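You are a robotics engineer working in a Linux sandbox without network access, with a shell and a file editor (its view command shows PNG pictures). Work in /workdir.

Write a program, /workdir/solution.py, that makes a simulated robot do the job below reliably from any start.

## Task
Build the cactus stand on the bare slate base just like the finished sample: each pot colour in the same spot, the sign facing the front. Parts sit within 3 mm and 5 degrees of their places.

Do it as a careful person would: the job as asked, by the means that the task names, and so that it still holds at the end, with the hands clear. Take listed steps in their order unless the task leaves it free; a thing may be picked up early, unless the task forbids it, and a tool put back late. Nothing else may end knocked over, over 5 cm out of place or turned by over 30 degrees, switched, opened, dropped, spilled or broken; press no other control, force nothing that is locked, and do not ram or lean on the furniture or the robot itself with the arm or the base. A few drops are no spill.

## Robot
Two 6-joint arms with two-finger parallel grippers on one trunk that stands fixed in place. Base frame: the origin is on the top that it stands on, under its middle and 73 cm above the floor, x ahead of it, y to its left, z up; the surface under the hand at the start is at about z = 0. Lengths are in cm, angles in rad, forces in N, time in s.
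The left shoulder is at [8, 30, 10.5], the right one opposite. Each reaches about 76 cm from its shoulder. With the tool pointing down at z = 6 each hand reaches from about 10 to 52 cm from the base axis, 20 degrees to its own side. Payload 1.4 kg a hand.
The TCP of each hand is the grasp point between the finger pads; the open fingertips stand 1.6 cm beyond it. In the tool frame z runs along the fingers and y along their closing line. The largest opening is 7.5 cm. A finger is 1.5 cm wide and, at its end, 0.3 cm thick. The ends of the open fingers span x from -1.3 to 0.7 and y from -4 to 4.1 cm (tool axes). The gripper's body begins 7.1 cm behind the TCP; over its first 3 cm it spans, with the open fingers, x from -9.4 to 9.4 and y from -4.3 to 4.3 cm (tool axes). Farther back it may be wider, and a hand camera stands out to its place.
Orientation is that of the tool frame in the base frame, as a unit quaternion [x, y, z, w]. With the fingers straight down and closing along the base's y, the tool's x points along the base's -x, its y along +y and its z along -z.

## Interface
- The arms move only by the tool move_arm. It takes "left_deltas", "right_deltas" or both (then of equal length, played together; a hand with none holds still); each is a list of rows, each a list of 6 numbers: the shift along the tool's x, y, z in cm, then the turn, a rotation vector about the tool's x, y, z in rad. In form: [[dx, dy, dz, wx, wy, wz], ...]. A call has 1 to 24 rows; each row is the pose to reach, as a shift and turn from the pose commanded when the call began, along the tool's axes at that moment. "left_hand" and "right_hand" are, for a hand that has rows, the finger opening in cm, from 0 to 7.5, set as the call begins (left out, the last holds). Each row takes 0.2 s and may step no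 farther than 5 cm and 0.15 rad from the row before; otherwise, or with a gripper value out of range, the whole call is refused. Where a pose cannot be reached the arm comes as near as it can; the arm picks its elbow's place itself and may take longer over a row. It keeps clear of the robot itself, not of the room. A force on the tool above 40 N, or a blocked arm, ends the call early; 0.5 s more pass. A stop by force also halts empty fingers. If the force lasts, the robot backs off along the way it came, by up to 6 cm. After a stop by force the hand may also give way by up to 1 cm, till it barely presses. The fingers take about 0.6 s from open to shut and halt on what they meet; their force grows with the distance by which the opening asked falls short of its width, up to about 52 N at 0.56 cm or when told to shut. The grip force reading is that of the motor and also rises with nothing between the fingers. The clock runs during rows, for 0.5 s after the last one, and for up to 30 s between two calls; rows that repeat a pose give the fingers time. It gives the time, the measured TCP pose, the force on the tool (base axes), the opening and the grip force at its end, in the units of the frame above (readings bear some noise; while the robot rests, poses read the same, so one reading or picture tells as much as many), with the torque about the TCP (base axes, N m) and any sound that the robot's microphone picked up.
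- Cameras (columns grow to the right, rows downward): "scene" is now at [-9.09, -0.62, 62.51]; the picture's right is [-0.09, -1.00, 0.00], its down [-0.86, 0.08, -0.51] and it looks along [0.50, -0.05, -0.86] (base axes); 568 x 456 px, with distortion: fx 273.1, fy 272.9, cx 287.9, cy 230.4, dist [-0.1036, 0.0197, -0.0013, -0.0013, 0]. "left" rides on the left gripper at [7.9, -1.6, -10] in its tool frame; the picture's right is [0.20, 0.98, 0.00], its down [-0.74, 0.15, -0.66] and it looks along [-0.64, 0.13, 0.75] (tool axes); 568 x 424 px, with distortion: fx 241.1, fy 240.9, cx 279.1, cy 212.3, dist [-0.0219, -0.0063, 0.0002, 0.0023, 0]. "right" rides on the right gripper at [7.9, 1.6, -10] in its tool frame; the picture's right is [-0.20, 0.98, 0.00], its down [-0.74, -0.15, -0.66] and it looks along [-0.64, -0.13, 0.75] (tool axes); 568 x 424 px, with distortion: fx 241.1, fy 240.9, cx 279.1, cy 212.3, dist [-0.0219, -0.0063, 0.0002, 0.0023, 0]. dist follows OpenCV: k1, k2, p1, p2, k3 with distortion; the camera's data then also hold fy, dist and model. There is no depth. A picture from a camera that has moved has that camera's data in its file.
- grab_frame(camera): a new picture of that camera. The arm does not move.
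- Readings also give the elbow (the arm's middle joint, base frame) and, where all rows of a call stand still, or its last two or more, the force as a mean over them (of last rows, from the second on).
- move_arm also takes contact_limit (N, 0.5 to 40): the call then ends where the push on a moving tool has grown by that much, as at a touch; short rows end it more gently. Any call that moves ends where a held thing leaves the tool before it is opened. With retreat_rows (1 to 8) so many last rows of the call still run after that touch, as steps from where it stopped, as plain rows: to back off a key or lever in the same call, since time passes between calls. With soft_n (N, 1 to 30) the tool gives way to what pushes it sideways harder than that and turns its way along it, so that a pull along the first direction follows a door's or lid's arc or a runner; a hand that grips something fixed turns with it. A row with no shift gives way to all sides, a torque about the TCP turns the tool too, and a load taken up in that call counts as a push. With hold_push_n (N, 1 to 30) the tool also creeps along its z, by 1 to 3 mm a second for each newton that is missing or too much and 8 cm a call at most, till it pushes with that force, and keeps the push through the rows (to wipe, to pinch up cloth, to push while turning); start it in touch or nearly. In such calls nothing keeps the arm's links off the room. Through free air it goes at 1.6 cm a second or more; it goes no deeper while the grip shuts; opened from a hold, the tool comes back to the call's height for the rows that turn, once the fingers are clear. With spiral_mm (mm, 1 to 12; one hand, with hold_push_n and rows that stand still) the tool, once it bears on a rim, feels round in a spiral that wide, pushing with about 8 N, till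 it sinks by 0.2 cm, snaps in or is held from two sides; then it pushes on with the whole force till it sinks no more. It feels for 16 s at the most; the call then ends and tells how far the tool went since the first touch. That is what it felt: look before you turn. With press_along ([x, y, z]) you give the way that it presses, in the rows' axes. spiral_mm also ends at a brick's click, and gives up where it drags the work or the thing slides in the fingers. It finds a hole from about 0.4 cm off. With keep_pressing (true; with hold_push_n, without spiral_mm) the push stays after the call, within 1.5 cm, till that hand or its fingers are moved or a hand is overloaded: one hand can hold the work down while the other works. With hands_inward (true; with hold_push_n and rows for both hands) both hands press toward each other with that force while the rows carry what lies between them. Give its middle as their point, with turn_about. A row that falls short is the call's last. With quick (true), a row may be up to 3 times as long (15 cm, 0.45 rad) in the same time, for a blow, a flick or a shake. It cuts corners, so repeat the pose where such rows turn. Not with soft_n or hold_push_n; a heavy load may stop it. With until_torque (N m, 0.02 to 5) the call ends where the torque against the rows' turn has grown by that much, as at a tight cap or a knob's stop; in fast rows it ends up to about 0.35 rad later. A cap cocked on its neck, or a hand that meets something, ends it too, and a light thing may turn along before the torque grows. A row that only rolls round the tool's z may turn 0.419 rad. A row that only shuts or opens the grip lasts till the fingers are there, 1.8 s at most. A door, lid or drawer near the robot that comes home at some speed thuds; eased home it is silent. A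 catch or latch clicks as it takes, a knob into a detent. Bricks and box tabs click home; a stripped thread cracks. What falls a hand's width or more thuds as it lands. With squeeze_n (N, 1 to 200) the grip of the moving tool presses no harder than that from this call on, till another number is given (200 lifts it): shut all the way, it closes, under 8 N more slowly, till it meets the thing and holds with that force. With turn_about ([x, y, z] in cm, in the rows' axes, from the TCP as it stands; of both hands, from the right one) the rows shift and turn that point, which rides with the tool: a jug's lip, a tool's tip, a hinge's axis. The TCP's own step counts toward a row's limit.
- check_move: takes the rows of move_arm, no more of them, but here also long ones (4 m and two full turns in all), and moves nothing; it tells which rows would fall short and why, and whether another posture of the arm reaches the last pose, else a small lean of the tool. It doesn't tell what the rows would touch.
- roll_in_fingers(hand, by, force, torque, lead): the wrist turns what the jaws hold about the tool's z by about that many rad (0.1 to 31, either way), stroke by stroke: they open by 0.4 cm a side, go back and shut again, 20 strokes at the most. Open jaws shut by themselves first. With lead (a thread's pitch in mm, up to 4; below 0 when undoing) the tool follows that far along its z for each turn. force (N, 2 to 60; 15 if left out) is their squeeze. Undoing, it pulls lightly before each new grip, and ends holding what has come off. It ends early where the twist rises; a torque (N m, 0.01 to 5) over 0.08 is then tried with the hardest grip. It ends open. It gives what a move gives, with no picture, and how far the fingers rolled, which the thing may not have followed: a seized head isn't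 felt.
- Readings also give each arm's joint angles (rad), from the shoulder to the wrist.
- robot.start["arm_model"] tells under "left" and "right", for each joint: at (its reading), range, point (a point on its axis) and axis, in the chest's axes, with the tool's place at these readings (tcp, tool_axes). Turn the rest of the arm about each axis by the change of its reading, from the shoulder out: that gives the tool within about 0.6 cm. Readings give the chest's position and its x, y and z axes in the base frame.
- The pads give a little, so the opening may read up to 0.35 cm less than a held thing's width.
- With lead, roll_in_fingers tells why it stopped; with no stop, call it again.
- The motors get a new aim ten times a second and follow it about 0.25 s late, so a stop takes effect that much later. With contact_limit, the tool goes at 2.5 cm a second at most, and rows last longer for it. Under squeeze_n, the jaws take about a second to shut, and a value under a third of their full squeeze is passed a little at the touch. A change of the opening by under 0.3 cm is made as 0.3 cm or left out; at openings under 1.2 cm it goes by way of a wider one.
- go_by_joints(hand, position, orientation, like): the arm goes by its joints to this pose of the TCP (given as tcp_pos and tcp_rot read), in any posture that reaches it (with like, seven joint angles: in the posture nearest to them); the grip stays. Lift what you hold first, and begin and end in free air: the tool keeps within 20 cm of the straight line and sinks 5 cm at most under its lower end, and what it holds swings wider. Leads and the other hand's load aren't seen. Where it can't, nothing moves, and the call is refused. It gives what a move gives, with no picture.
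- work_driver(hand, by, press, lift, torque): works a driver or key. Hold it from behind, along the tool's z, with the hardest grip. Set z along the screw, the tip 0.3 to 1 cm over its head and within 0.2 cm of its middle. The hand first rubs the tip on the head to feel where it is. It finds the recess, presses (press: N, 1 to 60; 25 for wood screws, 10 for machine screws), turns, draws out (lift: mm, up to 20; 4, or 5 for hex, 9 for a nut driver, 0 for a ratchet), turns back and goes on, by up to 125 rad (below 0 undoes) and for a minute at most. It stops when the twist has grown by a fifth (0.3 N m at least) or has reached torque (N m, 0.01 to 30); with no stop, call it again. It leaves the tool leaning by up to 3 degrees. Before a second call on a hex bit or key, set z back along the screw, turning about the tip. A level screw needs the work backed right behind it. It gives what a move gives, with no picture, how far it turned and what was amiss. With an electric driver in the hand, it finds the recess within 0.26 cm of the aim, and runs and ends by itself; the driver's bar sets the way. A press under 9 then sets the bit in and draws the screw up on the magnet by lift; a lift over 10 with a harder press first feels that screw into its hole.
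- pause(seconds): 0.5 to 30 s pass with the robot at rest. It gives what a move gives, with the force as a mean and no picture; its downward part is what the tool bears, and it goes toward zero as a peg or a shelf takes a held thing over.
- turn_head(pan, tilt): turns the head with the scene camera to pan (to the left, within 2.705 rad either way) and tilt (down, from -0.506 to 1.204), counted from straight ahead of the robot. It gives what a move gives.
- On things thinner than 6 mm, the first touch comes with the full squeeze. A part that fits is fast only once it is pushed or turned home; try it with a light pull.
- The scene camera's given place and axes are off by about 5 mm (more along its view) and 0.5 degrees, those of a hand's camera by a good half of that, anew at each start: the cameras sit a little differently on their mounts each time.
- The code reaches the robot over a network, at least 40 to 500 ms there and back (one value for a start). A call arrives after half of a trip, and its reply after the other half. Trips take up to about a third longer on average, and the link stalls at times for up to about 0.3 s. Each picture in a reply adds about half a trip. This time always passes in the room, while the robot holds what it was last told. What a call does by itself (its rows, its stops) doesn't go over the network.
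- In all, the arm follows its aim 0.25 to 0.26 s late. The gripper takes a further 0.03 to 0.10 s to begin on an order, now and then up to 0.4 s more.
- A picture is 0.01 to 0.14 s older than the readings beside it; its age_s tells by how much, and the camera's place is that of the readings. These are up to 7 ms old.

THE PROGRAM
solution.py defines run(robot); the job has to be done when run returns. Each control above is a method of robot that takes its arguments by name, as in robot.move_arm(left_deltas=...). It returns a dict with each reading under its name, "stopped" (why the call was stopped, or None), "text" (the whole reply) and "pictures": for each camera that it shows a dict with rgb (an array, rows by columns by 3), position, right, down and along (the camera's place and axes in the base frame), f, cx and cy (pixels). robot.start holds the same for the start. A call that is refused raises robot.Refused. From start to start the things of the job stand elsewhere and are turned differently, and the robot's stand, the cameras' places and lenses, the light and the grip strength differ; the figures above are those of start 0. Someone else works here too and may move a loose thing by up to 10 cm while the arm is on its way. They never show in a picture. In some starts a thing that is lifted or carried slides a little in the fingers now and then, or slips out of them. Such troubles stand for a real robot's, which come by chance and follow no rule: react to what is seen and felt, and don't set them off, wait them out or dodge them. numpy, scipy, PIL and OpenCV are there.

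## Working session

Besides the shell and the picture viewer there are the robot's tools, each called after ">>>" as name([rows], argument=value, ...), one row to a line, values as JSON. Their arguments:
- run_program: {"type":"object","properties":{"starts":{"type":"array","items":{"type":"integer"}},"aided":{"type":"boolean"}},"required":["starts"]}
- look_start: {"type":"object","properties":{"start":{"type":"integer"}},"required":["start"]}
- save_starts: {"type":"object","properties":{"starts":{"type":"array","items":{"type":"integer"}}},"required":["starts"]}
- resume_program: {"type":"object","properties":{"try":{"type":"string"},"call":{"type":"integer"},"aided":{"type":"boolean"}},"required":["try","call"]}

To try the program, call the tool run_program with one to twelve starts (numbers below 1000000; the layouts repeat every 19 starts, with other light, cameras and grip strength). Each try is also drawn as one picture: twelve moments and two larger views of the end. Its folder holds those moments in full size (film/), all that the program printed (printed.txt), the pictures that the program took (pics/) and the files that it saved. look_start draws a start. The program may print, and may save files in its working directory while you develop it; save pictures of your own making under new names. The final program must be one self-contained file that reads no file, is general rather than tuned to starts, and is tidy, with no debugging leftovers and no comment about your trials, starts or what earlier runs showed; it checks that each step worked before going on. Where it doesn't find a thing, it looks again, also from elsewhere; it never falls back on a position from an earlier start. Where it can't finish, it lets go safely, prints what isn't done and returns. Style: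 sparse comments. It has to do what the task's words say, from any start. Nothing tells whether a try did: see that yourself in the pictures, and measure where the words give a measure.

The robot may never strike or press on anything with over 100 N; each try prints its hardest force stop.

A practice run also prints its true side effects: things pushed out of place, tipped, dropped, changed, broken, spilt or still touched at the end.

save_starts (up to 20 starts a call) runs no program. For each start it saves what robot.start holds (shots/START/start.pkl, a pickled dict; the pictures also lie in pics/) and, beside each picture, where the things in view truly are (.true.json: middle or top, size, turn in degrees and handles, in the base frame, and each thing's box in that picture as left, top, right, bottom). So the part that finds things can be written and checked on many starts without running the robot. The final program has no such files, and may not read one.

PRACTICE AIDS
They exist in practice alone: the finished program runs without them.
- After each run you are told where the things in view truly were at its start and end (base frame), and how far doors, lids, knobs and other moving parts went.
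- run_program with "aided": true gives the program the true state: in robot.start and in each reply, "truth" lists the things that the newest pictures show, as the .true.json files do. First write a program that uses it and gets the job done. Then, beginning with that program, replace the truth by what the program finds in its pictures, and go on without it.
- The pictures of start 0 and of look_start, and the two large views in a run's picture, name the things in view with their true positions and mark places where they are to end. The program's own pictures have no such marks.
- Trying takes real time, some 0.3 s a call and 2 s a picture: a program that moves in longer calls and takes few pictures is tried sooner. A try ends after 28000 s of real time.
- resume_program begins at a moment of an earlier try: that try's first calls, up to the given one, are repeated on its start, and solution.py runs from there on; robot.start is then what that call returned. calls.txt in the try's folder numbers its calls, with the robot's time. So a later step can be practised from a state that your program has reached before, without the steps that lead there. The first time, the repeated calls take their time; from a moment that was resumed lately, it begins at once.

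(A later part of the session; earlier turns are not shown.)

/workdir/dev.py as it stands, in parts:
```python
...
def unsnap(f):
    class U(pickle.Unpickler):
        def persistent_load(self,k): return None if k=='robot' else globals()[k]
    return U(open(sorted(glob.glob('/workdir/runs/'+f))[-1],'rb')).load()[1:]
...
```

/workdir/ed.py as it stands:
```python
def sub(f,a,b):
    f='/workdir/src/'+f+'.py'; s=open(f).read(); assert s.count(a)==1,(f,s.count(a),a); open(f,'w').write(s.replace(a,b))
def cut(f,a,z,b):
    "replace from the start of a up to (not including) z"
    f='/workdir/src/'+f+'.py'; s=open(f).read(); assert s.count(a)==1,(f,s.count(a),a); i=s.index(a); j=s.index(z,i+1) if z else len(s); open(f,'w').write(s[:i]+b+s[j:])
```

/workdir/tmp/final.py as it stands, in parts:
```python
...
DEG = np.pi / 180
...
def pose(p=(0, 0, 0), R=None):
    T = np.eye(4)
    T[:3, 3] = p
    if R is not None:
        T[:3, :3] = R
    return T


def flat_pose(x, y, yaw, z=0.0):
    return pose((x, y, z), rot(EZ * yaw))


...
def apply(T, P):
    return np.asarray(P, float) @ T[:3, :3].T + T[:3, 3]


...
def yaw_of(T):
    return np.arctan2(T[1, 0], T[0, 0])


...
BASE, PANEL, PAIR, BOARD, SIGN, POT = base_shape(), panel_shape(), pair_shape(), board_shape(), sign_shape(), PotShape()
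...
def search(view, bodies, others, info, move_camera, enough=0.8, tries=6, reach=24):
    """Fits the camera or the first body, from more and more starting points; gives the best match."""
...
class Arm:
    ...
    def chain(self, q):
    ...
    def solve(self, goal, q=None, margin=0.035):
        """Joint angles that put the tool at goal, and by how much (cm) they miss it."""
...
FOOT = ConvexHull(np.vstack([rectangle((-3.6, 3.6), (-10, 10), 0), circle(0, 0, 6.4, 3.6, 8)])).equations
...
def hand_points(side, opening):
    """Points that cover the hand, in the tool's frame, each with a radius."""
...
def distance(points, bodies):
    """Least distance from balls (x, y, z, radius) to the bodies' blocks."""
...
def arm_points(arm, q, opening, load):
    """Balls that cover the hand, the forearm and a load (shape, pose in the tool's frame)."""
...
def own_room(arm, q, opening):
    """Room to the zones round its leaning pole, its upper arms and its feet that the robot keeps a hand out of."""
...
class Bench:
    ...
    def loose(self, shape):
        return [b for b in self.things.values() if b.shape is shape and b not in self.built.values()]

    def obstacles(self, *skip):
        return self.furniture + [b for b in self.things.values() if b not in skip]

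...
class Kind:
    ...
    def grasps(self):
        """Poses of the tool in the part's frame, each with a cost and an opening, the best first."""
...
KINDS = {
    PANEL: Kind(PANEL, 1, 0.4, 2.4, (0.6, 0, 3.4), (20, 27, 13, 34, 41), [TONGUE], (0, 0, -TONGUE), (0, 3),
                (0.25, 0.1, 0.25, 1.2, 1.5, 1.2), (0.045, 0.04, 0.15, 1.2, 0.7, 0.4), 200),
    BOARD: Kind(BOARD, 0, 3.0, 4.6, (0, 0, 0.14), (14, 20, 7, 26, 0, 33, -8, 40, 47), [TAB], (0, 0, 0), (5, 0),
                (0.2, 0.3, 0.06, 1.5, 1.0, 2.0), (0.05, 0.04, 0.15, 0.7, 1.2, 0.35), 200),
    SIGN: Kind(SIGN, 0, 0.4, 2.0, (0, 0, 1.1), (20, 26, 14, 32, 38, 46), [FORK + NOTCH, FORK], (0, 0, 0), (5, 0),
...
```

```bash
cd /workdir && cat dev.py | head -70; ls runs/043_start209/ | head -40; cat x_dev.py; cat e10.py
```

```text
import pickle,glob,sys,os,time
for f in sorted(glob.glob('/workdir/src/[a-z]_*.py')): exec(compile(open(f).read(),f,'exec'))
np.set_printoptions(precision=3,suppress=True,linewidth=200)
def draw(view,bodies,others=(),sc=3,box=None,rot180=True,dots=True,gamma=0.8):
    im=cv2.resize((255*(view.rgb/255)**gamma).astype(np.uint8),None,fx=sc,fy=sc,interpolation=cv2.INTER_CUBIC)
    allb=list(bodies)+list(others); pts=[]
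    for b in bodies:
        e=outline(view,b,allb)
        if not len(e['P']): continue
        d,st=edge_offsets(*edge_strength(view,b,e,2),1.5); pts.append(e['uv'])
        for uv,dd,s in zip(e['uv'],d,st):
            c=(0,255,0) if (abs(dd)<0.9 and s>2.5) else (255,0,0)
            if dots: cv2.circle(im,tuple(np.round(((uv+.5)*sc-.5)*8).astype(int)),8,c,-1,cv2.LINE_AA,3)
    if box=='auto' and pts:
        p=np.vstack(pts); lo=np.maximum(p.min(0)-12,0); hi=p.max(0)+12; im=im[int(lo[1]*sc):int(hi[1]*sc),int(lo[0]*sc):int(hi[0]*sc)]
    if rot180: im=im[::-1,::-1]
    if box is not None and box!='auto': im=im[int(box[1]*sc):int(box[3]*sc),int(box[0]*sc):int(box[2]*sc)]
    return np.ascontiguousarray(im)
def save(ims,cols=2,f='/workdir/tmp/a.png'):
    ims=list(ims); H=max(i.shape[0] for i in ims);W=max(i.shape[1] for i in ims)
    ims=[np.pad(i,((0,H-i.shape[0]),(0,W-i.shape[1]),(0,0))) for i in ims]
    while len(ims)%cols: ims.append(ims[0]*0)
    cv2.imwrite(f,np.vstack([np.hstack(ims[i:i+cols]) for i in range(0,len(ims),cols)])[...,::-1].astype(np.uint8))
def rectify(v,T,w,h,s,ex=(0,-1,0),ey=(-1,0,0)):
    u,vv=np.meshgrid((np.arange(int(w*s))+.5)/s-w/2,(np.arange(int(h*s))+.5)/s-h/2)
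    P=apply(T,u[...,None]*np.array(ex)+vv[...,None]*np.array(ey)); m=v.project(P).astype(np.float32)
    return np.clip(cv2.remap(v.rgb,m,None,cv2.INTER_CUBIC),0,255).astype(np.uint8)
from scipy.optimize import least_squares
def refit(build,par,obs,names=None,iters=3,reach=3,fixed=(),prior=None,verbose=True):
    """build(par,item)->shape ; obs: list of dict(view,body,others,key(pose group),dof mask,item)"""
    keys=[k for k in par if k not in fixed]
    groups=list(dict.fromkeys(o['key'] for o in obs)); mask={o['key']:np.array(o.get('dof',[1]*6),bool) for o in obs}
    for it in range(iters):
        data=[]
        for o in obs:
            b=o['body']; b.shape=build(par,o.get('item')); v=o['view']
            e=outline(v,b,[b]+list(o.get('others',())))
            if not len(e['P']): continue
            d,st=edge_offsets(*edge_strength(v,b,e,reach),0.6*reach+.3); ok=st>3
            w=(st**2/(st**2+64)*np.minimum(e['size']/3,1.5)*np.where(e['kind']==CREASE,.5,1))**.5
            data.append((o,e['ids'][ok],(e['uv']+d[:,None]*e['n'])[ok],e['n'][ok],w[ok],b.in_camera(v)))
        def res(x):
            p=dict(par); p.update(zip(keys,x)); cache={}; out=[]
            for o,ids,tg,n,w,C in data:
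                k=o.get('item')
                if k not in cache:
                    sh=build(p,k,False); cache[k]=np.array([l[0] for l in sh.lines]),np.array([l[1] for l in sh.lines])
                A,B=cache[k]; i=ids[:,0].astype(int); P=A[i]+ids[:,1:]*(B[i]-A[i])
                g=len(keys)+6*groups.index(o['key'])
                out.append(((o['view'].pixels(apply(nudge(C,x[g:g+6]*mask[o['key']]),P))-tg)*n).sum(1)*w)
            out.append((x[:len(keys)]-[par[k] for k in keys])*3); out.append(x[len(keys):]*0.1)
            return np.concatenate(out)
        x0=np.r_[[par[k] for k in keys],np.zeros(6*len(groups))]
        r=least_squares(res,x0,loss='cauchy',f_scale=0.5,max_nfev=12)
        par.update(zip(keys,r.x)); done=set()
        for o in obs:
            g=len(keys)+6*groups.index(o['key'])
            if id(o['body']) not in done: o['body'].T=nudge(o['body'].T,r.x[g:g+6]*mask[o['key']]); done.add(id(o['body']))
            o['body'].shape=build(par,o.get('item'))
    sd=np.sqrt(np.diag(np.linalg.inv(r.jac.T@r.jac)))*0.5
    if verbose: print('n',len(r.fun),'mad',np.median(np.abs(r.fun)).round(3),' '.join(f'{k}={par[k]:.3f}({s:.3f})' for k,s in zip(keys,sd)))
    return par
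def tcp_of(r,h): return pose(r[h+'_tcp_pos'],Rotation.from_quat(r[h+'_tcp_rot']).as_matrix())
def mount(h):
    s=1 if h=='right' else -1
    return pose([7.9,1.64*s,-10.05],Rotation.from_matrix(np.array([[-.203*s,.979,0],[-.7395,-.153*s,-.656],[-.642,-.133*s,.755]]).T).as_matrix())
def view_of(rec):
    v=View.__new__(View); v.rgb=rec['rgb'].astype(np.float32); v.h,v.w=v.rgb.shape[:2]; v.f,v.c,v.dist,v.told,T=rec['cam']; v.T=T.copy(); return v
def load(n):
    f=sorted(glob.glob('/workdir/runs/%s*/log.pkl'%n)); return pickle.load(open(f[-1],'rb'))
calls.txt
film
film.png
log.pkl
log.txt
pics
printed.txt
snap_089_panel_1.pkl
snap_115_hover.pkl
snap_158_panel_-1.pkl
snap_184_hover.pkl
snap_215_board_0.pkl
snap_251_hover.pkl
snap_271_board_1.pkl
snap_289_hover.pkl
snap_316_board_2.pkl
snap_343_trouble.pkl
snap_370_trouble.pkl
snap_448_trouble.pkl
snap_474_trouble.pkl
snap_547_hover.pkl
snap_566_pot_2_1.pkl
snap_590_hover.pkl
snap_620_pot_2_-1.pkl
snap_644_hover.pkl
snap_666_pot_1_1.pkl
snap_689_hover.pkl
snap_711_pot_1_-1.pkl
snap_734_hover.pkl
snap_755_pot_0_1.pkl
snap_777_hover.pkl
snap_800_pot_0_-1.pkl
snap_822_hover.pkl
snap_849_sign.pkl
snap_872_hover.pkl
snap_907_end.pkl
solution.py
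steps.pkl


WALL = {}; T0 = time.time()
class Counted:
    def __init__(self, robot, n=0): self._r, self.n = robot, n
    def __getattr__(self, k):
        v = getattr(self._r, k)
        if k in ('start', 'Refused') or not callable(v): return v
        def call(**kw):
            self.n += 1
            t = time.time(); out = v(**kw); w = WALL.setdefault(k, [0, 0]); w[0] += 1; w[1] += time.time() - t
            self.last = out
            return out
        return call

NAMED = ('BASE', 'PANEL', 'BOARD', 'SIGN', 'POT', 'SAMPLE', 'RACK', 'HOLDER', 'POSTER', 'NEIGHBOURS', 'PAIR')
def snapshot(job, tag, **extra):
    class P(pickle.Pickler):
        def persistent_id(self, o):
            if o is job.robot: return 'robot'
            for k in NAMED:
                if k in globals() and o is globals()[k]: return k
            if isinstance(o, type) and globals().get(o.__name__) is o: return o.__name__
    with open('snap_%03d_%s.pkl' % (job.robot.n, tag), 'wb') as f: P(f).dump((job.robot.n, job, extra))
    note('snapshot %d %s' % (job.robot.n, tag))

def restore(robot):
    import base64, io, zlib
    R = Counted(robot)
    class U(pickle.Unpickler):
        def persistent_load(self, k): return R if k == 'robot' else globals()[k]
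    R.n, job, extra = U(io.BytesIO(zlib.decompress(base64.b64decode(STATE)))).load()
    return job, extra

def timing(): print('wall %d cpu %d' % (time.time() - T0, time.process_time()), {k: (n, round(t)) for k, (n, t) in WALL.items()})


def run(robot):
    B, ex = restore(robot) if STATE else (Job(Counted(robot)), {})
    try:
        try:
            if not STATE: B.prepare()
            if 'P' in ex: ex['P'].run()
            B.build()
        except (Trouble, robot.Refused) as e:
            print('Giving up:', e)
        B.finish()
    finally:
        dump(); timing()
```

View /workdir/runs/043_start209/film.png

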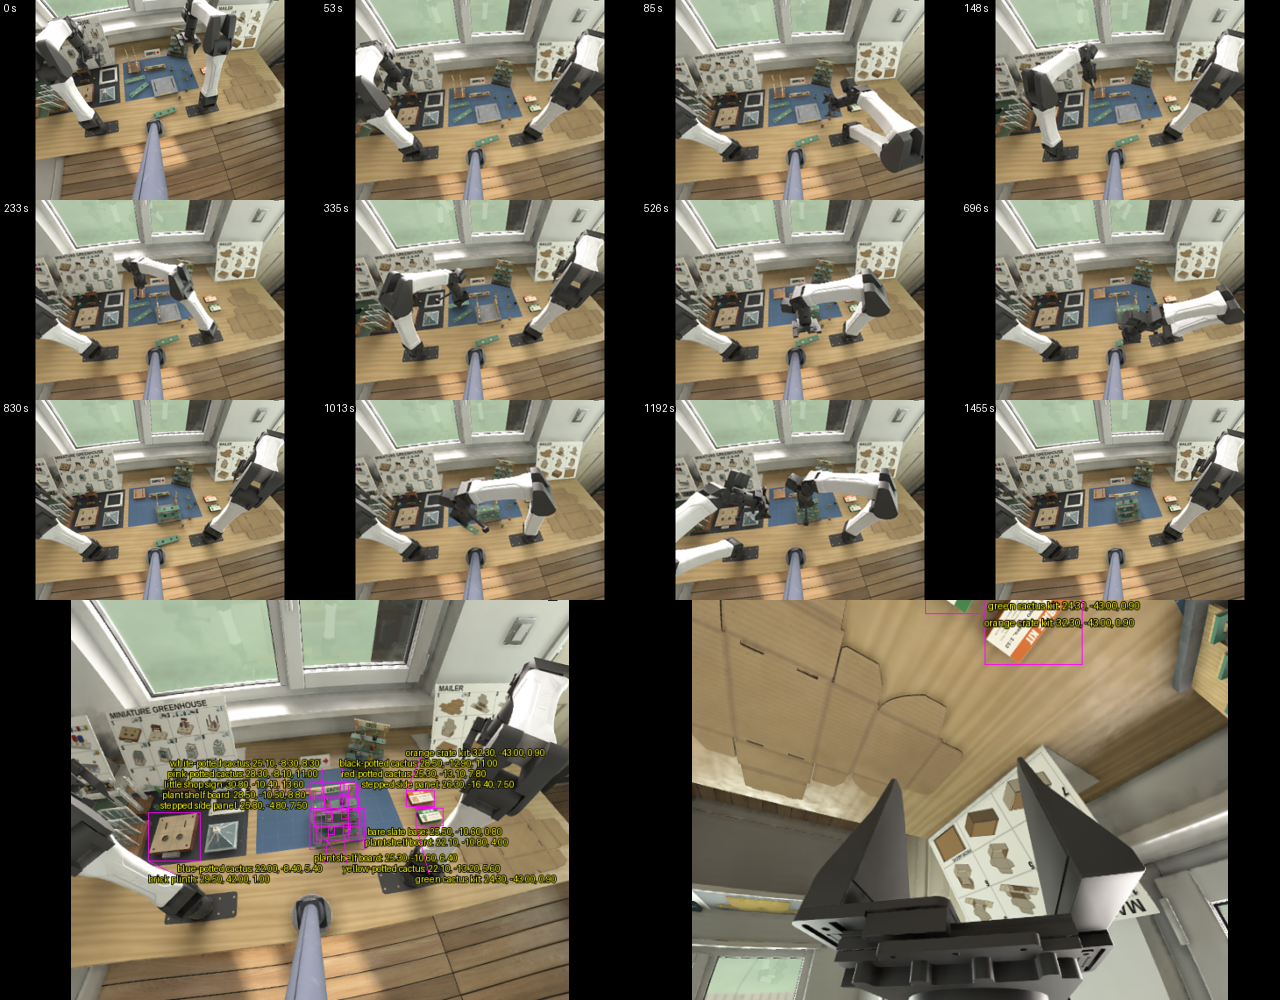

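```bash
cd /workdir && sed -n 70,120p dev.py; cat > t68.py <<'EOF'
from dev import *
job,ex=unsnap('runs/043_start209/snap_316_board_2.pkl')
b=job.loose(BOARD)[0]; print(b.T[:3,3], yaw_of(b.T)/DEG)
kind=KINDS[BOARD]
for arm in job.arms:
    print(arm.name, arm.errors.round(3))
    res=[]
    for cost,grasp,opening in kind.grasps():
        for turn in (0,np.pi):
            goal=b.T@flat_pose(0,0,turn)@grasp
            q,off=arm.solve(goal)
            if off<0.05:
                own=own_room(arm,q,opening)
                w=distance(arm_points(arm,q,opening,None),job.obstacles(b))
                res.append((own,w,cost,opening,np.arccos(-grasp[2,2])/DEG,grasp[1,3],turn,goal[:3,2].round(2),q.round(2)))
    res.sort(key=lambda r:-r[0])
    for r in res[:25]: print('  own %.2f w %.2f cost %.1f op %.1f lean %.0f y %.1f turn %.1f'%r[:7],r[7],r[8])
EOF
python t68.py
```

```text
    f=sorted(glob.glob('/workdir/runs/%s*/log.pkl'%n)); return pickle.load(open(f[-1],'rb'))
def up(rec,s=1):
    im=rec['rgb'][::-1,::-1] if rec['arm'] else rec['rgb']
    return cv2.resize(np.ascontiguousarray(im),None,fx=s,fy=s,interpolation=cv2.INTER_AREA if s<1 else cv2.INTER_CUBIC)
def shape_of(n):
    for k,s in (('base',BASE),('panels',PAIR),('panel',PANEL),('board',BOARD),('sign',SIGN)):
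        if n.startswith(k): return s
    return POT
def scene_of(rec):
    v=view_of(rec); G=Body(gripper_shape(1 if rec['arm']=='right' else -1,round(rec['width'],2)),inv(rec['mount']),rides=True)
    bs=[Body(shape_of(n),T.copy(),rides=r,name=n) for n,T,r,_,_ in rec['bodies']]
    if rec.get('load') and not any(b.rides for b in bs): bs.append(Body(shape_of(rec['load'][0]),rec['load'][1].copy(),rides=True,name=rec['load'][0]))
    return v,bs,G
def show(L,idx,sc=2,cols=2,box='auto',dots=True):
    ims=[]
    for i in idx:
        v,bs,G=scene_of(L[i]); im=draw(v,bs,[G],sc=sc,box=box,dots=dots); cv2.putText(im,str(i),(5,20),0,.7,(255,255,0),2); ims.append(im)
    save(ims,cols)
def show(L,idx,sc=2,cols=2,box='auto',dots=True):
    ims=[]
    for i in idx:
        v,bs,G=scene_of(L[i]); im=draw(v,bs,[G],sc=sc,box=box,dots=dots); cv2.putText(im,str(i),(5,20),0,.7,(255,255,0),2); ims.append(im)
    H=max(i.shape[0] for i in ims); rows=[np.hstack([np.pad(m,((0,H-m.shape[0]),(0,4),(0,0))) for m in ims[k:k+cols]]) for k in range(0,len(ims),cols)]
    W=max(r.shape[1] for r in rows); im=np.vstack([np.pad(r,((0,0),(0,W-r.shape[1]),(0,0))) for r in rows]); s=min(1,1700/W,1400/im.shape[0])
    cv2.imwrite('/workdir/tmp/a.png',cv2.resize(im,None,fx=s,fy=s,interpolation=cv2.INTER_AREA)[...,::-1])
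def unsnap(f):
    class U(pickle.Unpickler):
        def persistent_load(self,k): return None if k=='robot' else globals()[k]
    return U(open(sorted(glob.glob('/workdir/runs/'+f))[-1],'rb')).load()[1:]
def pots(L,idx,cols=4,half=200,sc=4):
    ims=[]
    for i in idx:
        v,bs,G=scene_of(L[i]); b=[x for x in bs if x.shape is POT][0]
        c=v.pixels(apply(b.in_camera(v),[(0,0,1.5)]))[0]; im=draw(v,[b],[G]+[x for x in bs if x is not b],sc=sc,rot180=False)
        x,y=(c*sc).astype(int); im=np.pad(im,((half,half),(half,half),(0,0)))[y:y+2*half,x:x+2*half][::-1,::-1].copy(); cv2.putText(im,str(i),(5,20),0,.7,(255,255,0),2); ims.append(im)
    save(ims,cols)Traceback (most recent call last):
  File "/workdir/t68.py", line 2, in <module>
    job,ex=unsnap('runs/043_start209/snap_316_board_2.pkl')
           ~~~~~~^^^^^^^^^^^^^^^^^^^^^^^^^^^^^^^^^^^^^^^^^^
  File "/workdir/dev.py", line 98, in unsnap
    return U(open(sorted(glob.glob('/workdir/runs/'+f))[-1],'rb')).load()[1:]
                  ~~~~~~~~~~~~~~~~~~~~~~~~~~~~~~~~~~~~~^^^^
IndexError: list index out of range
```

```bash
cd /workdir && sed -i "s#'runs/043#'043#" t68.py && python t68.py
```

```text
[ 8.371 -6.604  0.222] 7.877547847879965
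left [-0.018  0.013 -0.001  0.041 -0.047  0.059  0.     0.001  0.004 -0.001  0.025 -0.014  0.151 -0.001 -0.045 -0.006  0.006 -0.001  1.022  1.114 -0.069  0.002 -0.005 -0.001]
  own 1.34 w 0.72 cost 8.8 op 4.6 lean 8 y 4.7 turn 3.1 [-0.02  0.14 -0.99] [1.53 1.04 0.69 1.49 1.6  0.02]
  own 1.34 w 1.03 cost 10.6 op 3.7 lean 8 y 4.7 turn 3.1 [-0.02  0.14 -0.99] [1.53 1.04 0.69 1.49 1.6  0.02]
  own 1.34 w 0.72 cost 8.8 op 4.6 lean 8 y -4.7 turn 0.0 [-0.02  0.14 -0.99] [1.53 1.04 0.69 1.49 1.6  0.02]
  own 1.34 w 1.03 cost 10.6 op 3.7 lean 8 y -4.7 turn 0.0 [-0.02  0.14 -0.99] [1.53 1.04 0.69 1.49 1.6  0.02]
  own 1.21 w 1.49 cost 8.2 op 4.6 lean 0 y 4.5 turn 3.1 [ 0.  0. -1.] [1.53 0.81 1.07 1.19 1.61 0.02]
  own 1.21 w 1.75 cost 10.0 op 3.7 lean 0 y 4.5 turn 3.1 [ 0.  0. -1.] [1.53 0.81 1.07 1.19 1.61 0.02]
  own 1.21 w 1.49 cost 8.2 op 4.6 lean 0 y -4.5 turn 0.0 [ 0.  0. -1.] [1.53 0.81 1.07 1.19 1.61 0.02]
  own 1.21 w 1.75 cost 10.0 op 3.7 lean 0 y -4.5 turn 0.0 [ 0.  0. -1.] [1.53 0.81 1.07 1.19 1.61 0.02]
  own 0.79 w 2.03 cost 2.9 op 4.6 lean 8 y 2.0 turn 3.1 [-0.02  0.14 -0.99] [1.53 0.86 1.02 1.34 1.6  0.02]
  own 0.79 w 2.16 cost 4.7 op 3.7 lean 8 y 2.0 turn 3.1 [-0.02  0.14 -0.99] [1.53 0.86 1.02 1.34 1.6  0.02]
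  own 0.79 w 2.03 cost 2.9 op 4.6 lean 8 y -2.0 turn 0.0 [-0.02  0.14 -0.99] [1.53 0.86 1.02 1.34 1.6  0.02]
  own 0.79 w 2.16 cost 4.7 op 3.7 lean 8 y -2.0 turn 0.0 [-0.02  0.14 -0.99] [1.53 0.86 1.02 1.34 1.6  0.02]
  own 0.28 w 2.34 cost 7.6 op 4.6 lean 7 y 4.3 turn 3.1 [ 0.02 -0.12 -0.99] [1.53 0.67 1.31 0.98 1.62 0.02]
  own 0.28 w 2.53 cost 9.4 op 3.7 lean 7 y 4.3 turn 3.1 [ 0.02 -0.12 -0.99] [1.53 0.67 1.31 0.98 1.62 0.02]
  own 0.28 w 2.34 cost 7.6 op 4.6 lean 7 y -4.3 turn 0.0 [ 0.02 -0.12 -0.99] [1.53 0.67 1.31 0.98 1.62 0.02]
  own 0.28 w 2.53 cost 9.4 op 3.7 lean 7 y -4.3 turn 0.0 [ 0.02 -0.12 -0.99] [1.53 0.67 1.31 0.98 1.62 0.02]
  own -0.02 w 2.75 cost 1.8 op 4.6 lean 8 y -0.2 turn 0.0 [-0.02  0.14 -0.99] [1.53 0.77 1.18 1.27 1.6  0.02]
  own -0.02 w 2.75 cost 3.6 op 3.7 lean 8 y -0.2 turn 0.0 [-0.02  0.14 -0.99] [1.53 0.77 1.18 1.27 1.6  0.02]
  own -0.02 w 2.75 cost 1.8 op 4.6 lean 8 y 0.2 turn 3.1 [-0.02  0.14 -0.99] [1.53 0.77 1.18 1.27 1.6  0.02]
  own -0.02 w 2.75 cost 3.6 op 3.7 lean 8 y 0.2 turn 3.1 [-0.02  0.14 -0.99] [1.53 0.77 1.18 1.27 1.6  0.02]
  own -0.09 w 2.34 cost 1.1 op 4.6 lean 14 y -2.2 turn 3.1 [ 0.04 -0.24 -0.97] [1.55 0.31 1.85 0.67 1.64 0.04]
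  own -0.09 w 2.61 cost 2.9 op 3.7 lean 14 y -2.2 turn 3.1 [ 0.04 -0.24 -0.97] [1.55 0.31 1.85 0.67 1.64 0.04]
  own -0.09 w 2.34 cost 1.1 op 4.6 lean 14 y 2.2 turn 0.0 [ 0.04 -0.24 -0.97] [1.55 0.31 1.85 0.67 1.64 0.04]
  own -0.09 w 2.61 cost 2.9 op 3.7 lean 14 y 2.2 turn 0.0 [ 0.04 -0.24 -0.97] [1.55 0.31 1.85 0.67 1.64 0.04]
  own -0.14 w 1.30 cost 10.0 op 3.7 lean 0 y 4.5 turn 0.0 [ 0.  0. -1.] [1.55 0.45 1.68 0.96 1.61 0.04]
right [-0.009 -0.004  0.017  0.037  0.015 -0.016  0.     0.006 -0.006  0.022  0.02  -0.032  0.121  0.036 -0.118 -0.003  0.004 -0.002  0.884  0.536 -0.113  0.    -0.005  0.011]
  own 0.50 w 2.99 cost 1.5 op 4.6 lean 33 y 0.9 turn 3.1 [-0.07  0.54 -0.84] [ 1.45 -0.5   2.67  0.36  1.41 -0.2 ]
  own 0.50 w 2.99 cost 3.3 op 3.7 lean 33 y 0.9 turn 3.1 [-0.07  0.54 -0.84] [ 1.45 -0.5   2.67  0.36  1.41 -0.2 ]
  own 0.50 w 2.99 cost 1.5 op 4.6 lean 33 y -0.9 turn 0.0 [-0.07  0.54 -0.84] [ 1.45 -0.5   2.67  0.36  1.41 -0.2 ]
  own 0.50 w 2.99 cost 3.3 op 3.7 lean 33 y -0.9 turn 0.0 [-0.07  0.54 -0.84] [ 1.45 -0.5   2.67  0.36  1.41 -0.2 ]
  own 0.31 w 2.80 cost 3.2 op 4.6 lean 40 y -0.8 turn 3.1 [-0.09  0.64 -0.76] [ 1.44 -0.53  2.74  0.19  1.39 -0.18]
  own 0.31 w 3.10 cost 5.0 op 3.7 lean 40 y -0.8 turn 3.1 [-0.09  0.64 -0.76] [ 1.44 -0.53  2.74  0.19  1.39 -0.18]
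  own 0.31 w 2.80 cost 3.2 op 4.6 lean 40 y 0.8 turn 0.0 [-0.09  0.64 -0.76] [ 1.44 -0.53  2.74  0.19  1.39 -0.18]
  own 0.31 w 3.10 cost 5.0 op 3.7 lean 40 y 0.8 turn 0.0 [-0.09  0.64 -0.76] [ 1.44 -0.53  2.74  0.19  1.39 -0.18]
  own 0.27 w 2.13 cost 2.0 op 4.6 lean 26 y 2.5 turn 3.1 [-0.06  0.44 -0.9 ] [ 1.45 -0.46  2.61  0.5   1.44 -0.21]
  own 0.27 w 2.13 cost 3.8 op 3.7 lean 26 y 2.5 turn 3.1 [-0.06  0.44 -0.9 ] [ 1.45 -0.46  2.61  0.5   1.44 -0.21]
  own 0.27 w 2.13 cost 2.0 op 4.6 lean 26 y -2.5 turn 0.0 [-0.06  0.44 -0.9 ] [ 1.45 -0.46  2.61  0.5   1.44 -0.21]
  own 0.27 w 2.13 cost 3.8 op 3.7 lean 26 y -2.5 turn 0.0 [-0.06  0.44 -0.9 ] [ 1.45 -0.46  2.61  0.5   1.44 -0.21]
  own -0.35 w 2.93 cost 1.4 op 4.6 lean 20 y -2.3 turn 0.0 [-0.04  0.34 -0.94] [ 1.48 -0.34  2.52  0.57  1.48 -0.2 ]
  own -0.35 w 2.93 cost 1.4 op 4.6 lean 20 y 2.3 turn 3.1 [-0.04  0.34 -0.94] [ 1.48 -0.34  2.52  0.57  1.48 -0.2 ]
  own -0.35 w 2.93 cost 3.2 op 3.7 lean 20 y -2.3 turn 0.0 [-0.04  0.34 -0.94] [ 1.48 -0.34  2.52  0.57  1.48 -0.2 ]
  own -0.35 w 2.93 cost 3.2 op 3.7 lean 20 y 2.3 turn 3.1 [-0.04  0.34 -0.94] [ 1.48 -0.34  2.52  0.57  1.48 -0.2 ]
  own -0.40 w 2.65 cost 7.6 op 4.6 lean 7 y 4.7 turn 3.1 [-0.01  0.12 -0.99] [ 1.5  -0.21  2.42  0.76  1.53 -0.19]
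  own -0.40 w 2.65 cost 9.4 op 3.7 lean 7 y 4.7 turn 3.1 [-0.01  0.12 -0.99] [ 1.5  -0.21  2.42  0.76  1.53 -0.19]
  own -0.40 w 2.65 cost 7.6 op 4.6 lean 7 y -4.7 turn 0.0 [-0.01  0.12 -0.99] [ 1.5  -0.21  2.42  0.76  1.53 -0.19]
  own -0.40 w 2.65 cost 9.4 op 3.7 lean 7 y -4.7 turn 0.0 [-0.01  0.12 -0.99] [ 1.5  -0.21  2.42  0.76  1.53 -0.19]
  own -0.62 w 3.44 cost 0.9 op 4.6 lean 26 y 0.7 turn 3.1 [-0.06  0.44 -0.9 ] [ 1.48 -0.37  2.56  0.46  1.46 -0.19]
  own -0.62 w 3.44 cost 2.7 op 3.7 lean 26 y 0.7 turn 3.1 [-0.06  0.44 -0.9 ] [ 1.48 -0.37  2.56  0.46  1.46 -0.19]
  own -0.62 w 3.44 cost 0.9 op 4.6 lean 26 y -0.7 turn 0.0 [-0.06  0.44 -0.9 ] [ 1.48 -0.37  2.56  0.46  1.46 -0.19]
  own -0.62 w 3.44 cost 2.7 op 3.7 lean 26 y -0.7 turn 0.0 [-0.06  0.44 -0.9 ] [ 1.48 -0.37  2.56  0.46  1.46 -0.19]
  own -0.62 w 1.51 cost 10.9 op 3.7 lean 47 y -3.3 turn 3.1 [-0.1   0.73 -0.68] [ 1.45 -0.47  2.79 -0.04  1.37 -0.15]
```

```bash
cd /workdir && cat > t69.py <<'EOF'
from dev import *
import re
job,ex=unsnap('043_start209/snap_316_board_2.pkl')
def parts(arm,q,opening):
    balls = hand_points(arm.side, round(opening, 1))
    T, _, joints = arm.chain(q)
    P, upper = apply(T, balls[:, :3]), joints[2] - joints[1]
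    along = np.clip((P - joints[1]) @ upper / (upper @ upper), 0, 1)
    foot = (np.c_[P[:, 0], np.abs(P[:, 1]), P[:, 2]] - np.abs(joints[0]) * [1, 1, 0]) @ FOOT[:, :3].T + FOOT[:, 3]
    A=np.array([np.hypot(P[:, 0] + 0.145 * P[:, 2], P[:, 1]) - 5.4,
                    np.linalg.norm(P - joints[1] - along[:, None] * upper, axis=1) - 4.85,
                    np.hypot(P[:, 0] - joints[0, 0] - 1.2, P[:, 1] + 1.05 * joints[0, 1]) - 5.9,
                    foot.max(1) - 2.0]) - balls[:, 3]
    k=np.unravel_index(A.argmin(),A.shape)
    return A.min(1).round(2),balls[k[1]].round(1),P[k[1]].round(1)
for f in sorted(glob.glob('runs/0[34]*/log.txt')):
    for l in open(f):
        m=re.search(r'SHORT (\w) .*short: (row [\d, ]+) \(row \d+: (.*?); short by ([\d.]+).*first=(\[.*?\]) last=(\[.*?\])',l)
        if m:
            arm=job.arms[m[1]=='r']
            print(f[5:17],m[1],m[2],m[3][:30],m[4],parts(arm,np.array(eval(m[5])),4.6)[0],*parts(arm,np.array(eval(m[6])),4.6))
EOF
python t69.py; grep -h "STOP" runs/03[3-9]*/log.txt runs/04*/log.txt | cut -c1-230
```

```text
038_start152 r row 2, 3, 4 the arm would meet the robot's 0.3 [ 0.82  0.53 28.99  0.77] [ 0.39  1.52 28.58  0.22] [  8.4   1.8 -11.2   2.1] [  7.1 -20.5   6.6]
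038_start152 r row 3, 4 the arm would meet the robot's 0.7 [ 0.92  0.53 29.05  0.84] [ 0.6   1.52 28.69  0.21] [  8.4   1.8 -11.2   2.1] [  7.3 -20.6   6.6]
038_start152 l row 3 the arm would meet the robot's 0.5 [0.74 9.15 4.36 3.66] [0.68 9.83 4.37 2.65] [  8.4  -1.8 -11.2   2.1] [ 5.1 -3.9 14.2]
038_start152 l row 3 the arm would meet the robot's 0.9 [1.31 8.76 4.18 3.74] [1.11 9.47 4.17 2.67] [  8.4  -1.8 -11.2   2.1] [ 5.5 -4.1 14.5]
038_start152 l row 3, 4 the arm would meet the robot's 0.8 [1.29 8.76 3.98 2.81] [1.09 9.48 4.16 1.68] [  8.4  -1.8 -11.2   2.1] [ 5.5 -4.2 13.5]
038_start152 r row 2, 3, 4 the arm would meet the robot's 0.5 [ 0.66  0.71 28.83  0.95] [ 0.44  1.5  28.65  0.22] [  8.4   1.8 -11.2   2.1] [  7.1 -20.5   6.6]
040_start171 r row 3, 4 the arm would meet the robot's 0.7 [ 1.03  0.36 29.08  1.03] [ 0.81  1.35 28.83  0.11] [  8.4   1.8 -11.2   2.1] [  7.2 -20.7   6.7]
040_start171 r row 3, 4 the arm would meet the robot's 0.7 [ 0.97  0.55 28.96  1.05] [ 0.59  1.52 28.64  0.22] [  8.4   1.8 -11.2   2.1] [  7.2 -20.5   6.6]
041_start188 r row 3 the arm would meet the robot's 0.5 [23.42 -0.16 45.82  1.94] [23.5  -0.15 46.14  1.37] [-3.4 -4.8 -6.5  0. ] [ 12.4 -31.3  10.2]
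041_start190 r row 2, 3, 4 the arm would meet the robot's 0.4 [ 1.1   0.55 29.08  0.76] [ 0.49  1.32 28.72  0.05] [  8.4   1.8 -11.2   2.1] [  7.  -20.8   6.6]
041_start190 r row 3, 4 the arm would meet the robot's 0.7 [ 0.98  0.73 28.79  1.3 ] [ 0.79  1.5  28.67  0.35] [  8.4   1.8 -11.2   2.1] [  7.4 -20.5   6.8]
042_start195 l row 3, 4 the arm would meet the other a 0.5 [14.67 19.79  1.34  1.07] [14.44 20.14  0.25 -0.39] [-0.5 -2.6  1.6  0. ] [ 10.9 -19.1   0.6]
043_start209 r row 3, 4, 5 the arm would meet the robot's 0.6 [ 1.14  0.51 29.22  1.05] [ 0.7   1.48 28.77  0.22] [  8.4   1.8 -11.2   2.1] [  7.  -20.6   6.7]
043_start209 r row 2, 3, 4 the arm would meet the robot's 0.4 [ 0.88  0.53 29.03  0.91] [ 0.36  1.5  28.59  0.23] [  8.4   1.8 -11.2   2.1] [  6.9 -20.5   6.7]
043_start209 l row 2, 3, 4 the arm would meet the robot's 0.3 [0.61 9.69 4.51 3.05] [ 0.91 10.38  4.4   2.07] [  8.4  -1.8 -11.2   2.1] [ 5.5 -3.9 13.4]
043_start209 r row 2, 3 the arm would meet the robot's 0.8 [ 0.9   0.91 28.92  0.74] [ 0.62  1.48 28.76  0.22] [  8.4   1.8 -11.2   2.1] [  7.  -20.6   6.7]
043_start209 r row 3, 4 the arm would meet the robot's 0.7 [ 0.86  0.51 28.98  1.07] [ 0.46  1.32 28.73  0.12] [  8.4   1.8 -11.2   2.1] [  7.  -20.7   6.7]
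043_start209 l row 2, 3, 4 the arm would meet the robot's 0.4 [0.83 9.87 4.5  2.82] [ 0.78 10.37  4.56  2.03] [  8.4  -1.8 -11.2   2.1] [ 5.5 -3.7 13.3]
043_start209 l row 3, 4, 5 the arm would meet the robot's 0.6 [ 1.22 11.64  2.97  3.01] [ 1.07 12.72  2.87  1.71] [  8.4  -1.8 -11.2   2.1] [ 5.2 -4.9 12.3]
043_start209 r row 3, 4 the arm would meet the robot's 0.9 [ 0.88  0.51 29.06  0.85] [ 0.56  1.5  28.69  0.22] [  8.4   1.8 -11.2   2.1] [  7.1 -20.6   6.7]
184 STOP l text=None['left hand out of reach, approached as far as the arm can: row 1 (row 1: the arm would meet the other arm; short by 0.7 cm and 0.017 rad)'] lag=[0.,0.04,0.,-0.01,0.,-0.]
66 STOP r text=None['right hand out of reach, approached as far as the arm can: row 18 (row 18: joint 4 at its end (1 is at the shoulder); short by 2.4 cm and 0.035 rad)'] lag=[0.24,0.22,-0.04,-0.01,0.05,0.13]
195 STOP r text=None["right hand out of reach, approached as far as the arm can: row 1 (row 1: the arm would meet the robot's body; short by 0.3 cm and 0.017 rad)"] lag=[0.,0.04,0.,-0.02,-0.,0.02]
176 STOP l text=None["left hand out of reach, approached as far as the arm can: row 1 (row 1: the arm would meet the robot's body; short by 0.5 cm and 0.017 rad)"] lag=[0.,-0.,0.02,-0.02,0.02,0.]
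184 STOP l text=None["left hand out of reach, approached as far as the arm can: row 1 (row 1: the arm would meet the robot's body; short by 0.8 cm and 0.035 rad)"] lag=[0.,0.03,0.01,-0.01,0.01,0.01]
226 STOP l text=None["left hand out of reach, approached as far as the arm can: row 1 (row 1: the arm would meet the robot's body; short by 0.8 cm and 0.017 rad)"] lag=[-0.,0.03,0.,0.,-0.,-0.]
189 STOP l text=None["left hand out of reach, approached as far as the arm can: row 4 (row 4: the arm can't take that pose from this posture; short by 3.2 cm and 0.105 rad)"] lag=[0.01,0.12,0.2,-0.09,0.01,0.]
196 STOP l text=None["left hand out of reach, approached as far as the arm can: row 1 (row 1: the arm would meet the robot's body; short by 0.5 cm and 0.017 rad)"] lag=[0.,0.03,-0.,-0.01,-0.01,-0.01]
```

```bash
cd /workdir && cat e.py; cat > t70.py <<'EOF'
from dev import *
job,ex=unsnap('043_start209/snap_316_board_2.pkl')
b=job.loose(BOARD)[0]
kind=KINDS[BOARD]
for arm in job.arms:
    res=[]
    for cost,grasp,opening in kind.grasps():
      if opening>4.5:
        for turn,skew in itertools.product((0,),(-12,0,12)):
            tip=apply(grasp,(0,0,1.6))*[1,1,0]
            S=pose(tip)@flat_pose(0,0,skew*DEG)@pose(-tip)
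            goal=b.T@flat_pose(0,0,turn)@S@grasp
            q,off=arm.solve(goal)
            if off<0.05:
                own=own_room(arm,q,opening)
                w=distance(arm_points(arm,q,opening,None),job.obstacles(b))
                res.append((own,w,cost,skew,np.arccos(-grasp[2,2])/DEG,tip[1],turn,goal[:3,2].round(2),q.round(2)))
    res.sort(key=lambda r:-r[0]); print(arm.name)
    for r in res[:16]: print('  own %.2f w %.2f cost %.1f skew %.1f lean %.0f y %.1f turn %.1f'%r[:7],r[7],r[8])
EOF
python t70.py
```

```text
from ed import *
import glob
def any_sub(old,new):
    fs=[f for f in glob.glob('src/*.py') if old in open(f).read()]
    assert len(fs)==1,(old,fs)
    s=open(fs[0]).read(); assert s.count(old)==1,old
    open(fs[0],'w').write(s.replace(old,new))
left
  own 2.64 w 2.01 cost 8.2 skew -12.0 lean 0 y -4.5 turn 0.0 [ 0.  0. -1.] [ 1.55  0.81  1.07  1.19  1.61 -0.17]
  own 2.13 w 2.46 cost 7.6 skew -12.0 lean 7 y -4.5 turn 0.0 [-0.01 -0.12 -0.99] [ 1.54  0.67  1.31  0.98  1.6  -0.17]
  own 1.97 w 2.37 cost 2.9 skew -12.0 lean 8 y -1.8 turn 0.0 [ 0.01  0.14 -0.99] [ 1.56  0.86  1.02  1.34  1.62 -0.16]
  own 1.79 w 3.02 cost 7.0 skew -12.0 lean 14 y -4.5 turn 0.0 [-0.01 -0.24 -0.97] [ 1.54  0.54  1.51  0.78  1.58 -0.18]
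  own 1.60 w 3.50 cost 7.3 skew -12.0 lean 20 y -4.5 turn 0.0 [-0.02 -0.34 -0.94] [ 1.53  0.44  1.67  0.62  1.57 -0.18]
  own 1.60 w 3.94 cost 2.0 skew -12.0 lean 26 y -1.8 turn 0.0 [-0.03 -0.44 -0.9 ] [ 1.53  0.26  1.95  0.42  1.55 -0.17]
  own 1.53 w 1.18 cost 8.8 skew -12.0 lean 8 y -4.5 turn 0.0 [ 0.01  0.14 -0.99] [ 1.56  1.04  0.69  1.49  1.62 -0.16]
  own 1.51 w 3.22 cost 2.3 skew -12.0 lean 0 y -1.8 turn 0.0 [ 0.  0. -1.] [ 1.56  0.69  1.29  1.1   1.61 -0.16]
  own 1.50 w 3.33 cost 0.0 skew -12.0 lean 14 y 0.0 turn 0.0 [-0.01 -0.24 -0.97] [ 1.55  0.38  1.76  0.7   1.58 -0.17]
  own 1.48 w 3.99 cost 7.9 skew -12.0 lean 26 y -4.5 turn 0.0 [-0.03 -0.44 -0.9 ] [ 1.53  0.36  1.82  0.45  1.55 -0.18]
  own 1.47 w 4.34 cost 1.4 skew -12.0 lean 20 y -1.8 turn 0.0 [-0.02 -0.34 -0.94] [ 1.54  0.35  1.81  0.57  1.57 -0.17]
  own 1.39 w 4.19 cost 8.5 skew -12.0 lean 33 y -4.5 turn 0.0 [-0.04 -0.54 -0.84] [ 1.52  0.27  1.98  0.25  1.53 -0.18]
  own 1.37 w 4.66 cost 1.1 skew -12.0 lean 14 y -1.8 turn 0.0 [-0.01 -0.24 -0.97] [ 1.54  0.44  1.66  0.73  1.58 -0.17]
  own 1.36 w 4.10 cost 1.7 skew -12.0 lean 7 y -1.8 turn 0.0 [-0.01 -0.12 -0.99] [ 1.55  0.56  1.48  0.91  1.6  -0.17]
  own 1.34 w 0.72 cost 8.8 skew 0.0 lean 8 y -4.5 turn 0.0 [-0.02  0.14 -0.99] [1.53 1.04 0.69 1.49 1.6  0.02]
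  own 1.30 w 3.54 cost 9.1 skew -12.0 lean 40 y -4.5 turn 0.0 [-0.04 -0.64 -0.77] [ 1.51  0.2   2.13  0.05  1.51 -0.17]
right
  own 0.94 w 3.56 cost 2.0 skew 12.0 lean 26 y -1.8 turn 0.0 [-0.15  0.41 -0.9 ] [ 1.41 -0.43  2.59  0.53  1.34 -0.44]
  own 0.90 w 2.79 cost 1.5 skew 12.0 lean 33 y 0.0 turn 0.0 [-0.18  0.51 -0.84] [ 1.38 -0.46  2.64  0.4   1.27 -0.44]
  own 0.76 w 1.50 cost 3.2 skew 12.0 lean 40 y 1.8 turn 0.0 [-0.22  0.61 -0.77] [ 1.35 -0.47  2.7   0.24  1.2  -0.43]
  own 0.66 w 2.61 cost 7.6 skew -12.0 lean 7 y -4.5 turn 0.0 [ 0.01  0.12 -0.99] [ 1.47 -0.21  2.42  0.76  1.55 -0.01]
  own 0.65 w 2.01 cost 2.0 skew -12.0 lean 26 y -1.8 turn 0.0 [ 0.03  0.44 -0.9 ] [ 1.5  -0.47  2.61  0.49  1.56  0.02]
  own 0.50 w 2.99 cost 1.5 skew 0.0 lean 33 y 0.0 turn 0.0 [-0.07  0.54 -0.84] [ 1.45 -0.5   2.67  0.36  1.41 -0.2 ]
  own 0.40 w 2.95 cost 1.5 skew -12.0 lean 33 y 0.0 turn 0.0 [ 0.04  0.55 -0.84] [ 1.52 -0.51  2.68  0.35  1.57  0.04]
  own 0.31 w 2.80 cost 3.2 skew 0.0 lean 40 y 1.8 turn 0.0 [-0.09  0.64 -0.76] [ 1.44 -0.53  2.74  0.19  1.39 -0.18]
  own 0.27 w 2.13 cost 2.0 skew 0.0 lean 26 y -1.8 turn 0.0 [-0.06  0.44 -0.9 ] [ 1.45 -0.46  2.61  0.5   1.44 -0.21]
  own 0.26 w 2.89 cost 1.4 skew -12.0 lean 20 y -1.8 turn 0.0 [ 0.03  0.34 -0.94] [ 1.5  -0.35  2.52  0.56  1.56  0.02]
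  own 0.16 w 3.06 cost 2.6 skew 12.0 lean 33 y -1.8 turn 0.0 [-0.18  0.51 -0.84] [ 1.34 -0.55  2.68  0.45  1.25 -0.48]
  own 0.10 w 4.21 cost 8.2 skew -12.0 lean 0 y -4.5 turn 0.0 [ 0.  0. -1.] [ 1.48 -0.07  2.32  0.85  1.56 -0.  ]
  own 0.05 w 2.67 cost 7.0 skew 12.0 lean 14 y -4.5 turn 0.0 [-0.08  0.23 -0.97] [ 1.47 -0.34  2.51  0.7   1.45 -0.42]
  own -0.23 w 2.51 cost 3.2 skew -12.0 lean 40 y 1.8 turn 0.0 [ 0.05  0.64 -0.76] [ 1.55 -0.54  2.75  0.18  1.59  0.06]
  own -0.28 w 3.86 cost 1.1 skew -12.0 lean 14 y -1.8 turn 0.0 [ 0.02  0.24 -0.97] [ 1.5  -0.23  2.43  0.65  1.56  0.02]
  own -0.28 w 2.39 cost 2.1 skew 12.0 lean 40 y 0.0 turn 0.0 [-0.22  0.61 -0.77] [ 1.31 -0.57  2.74  0.31  1.18 -0.47]
```

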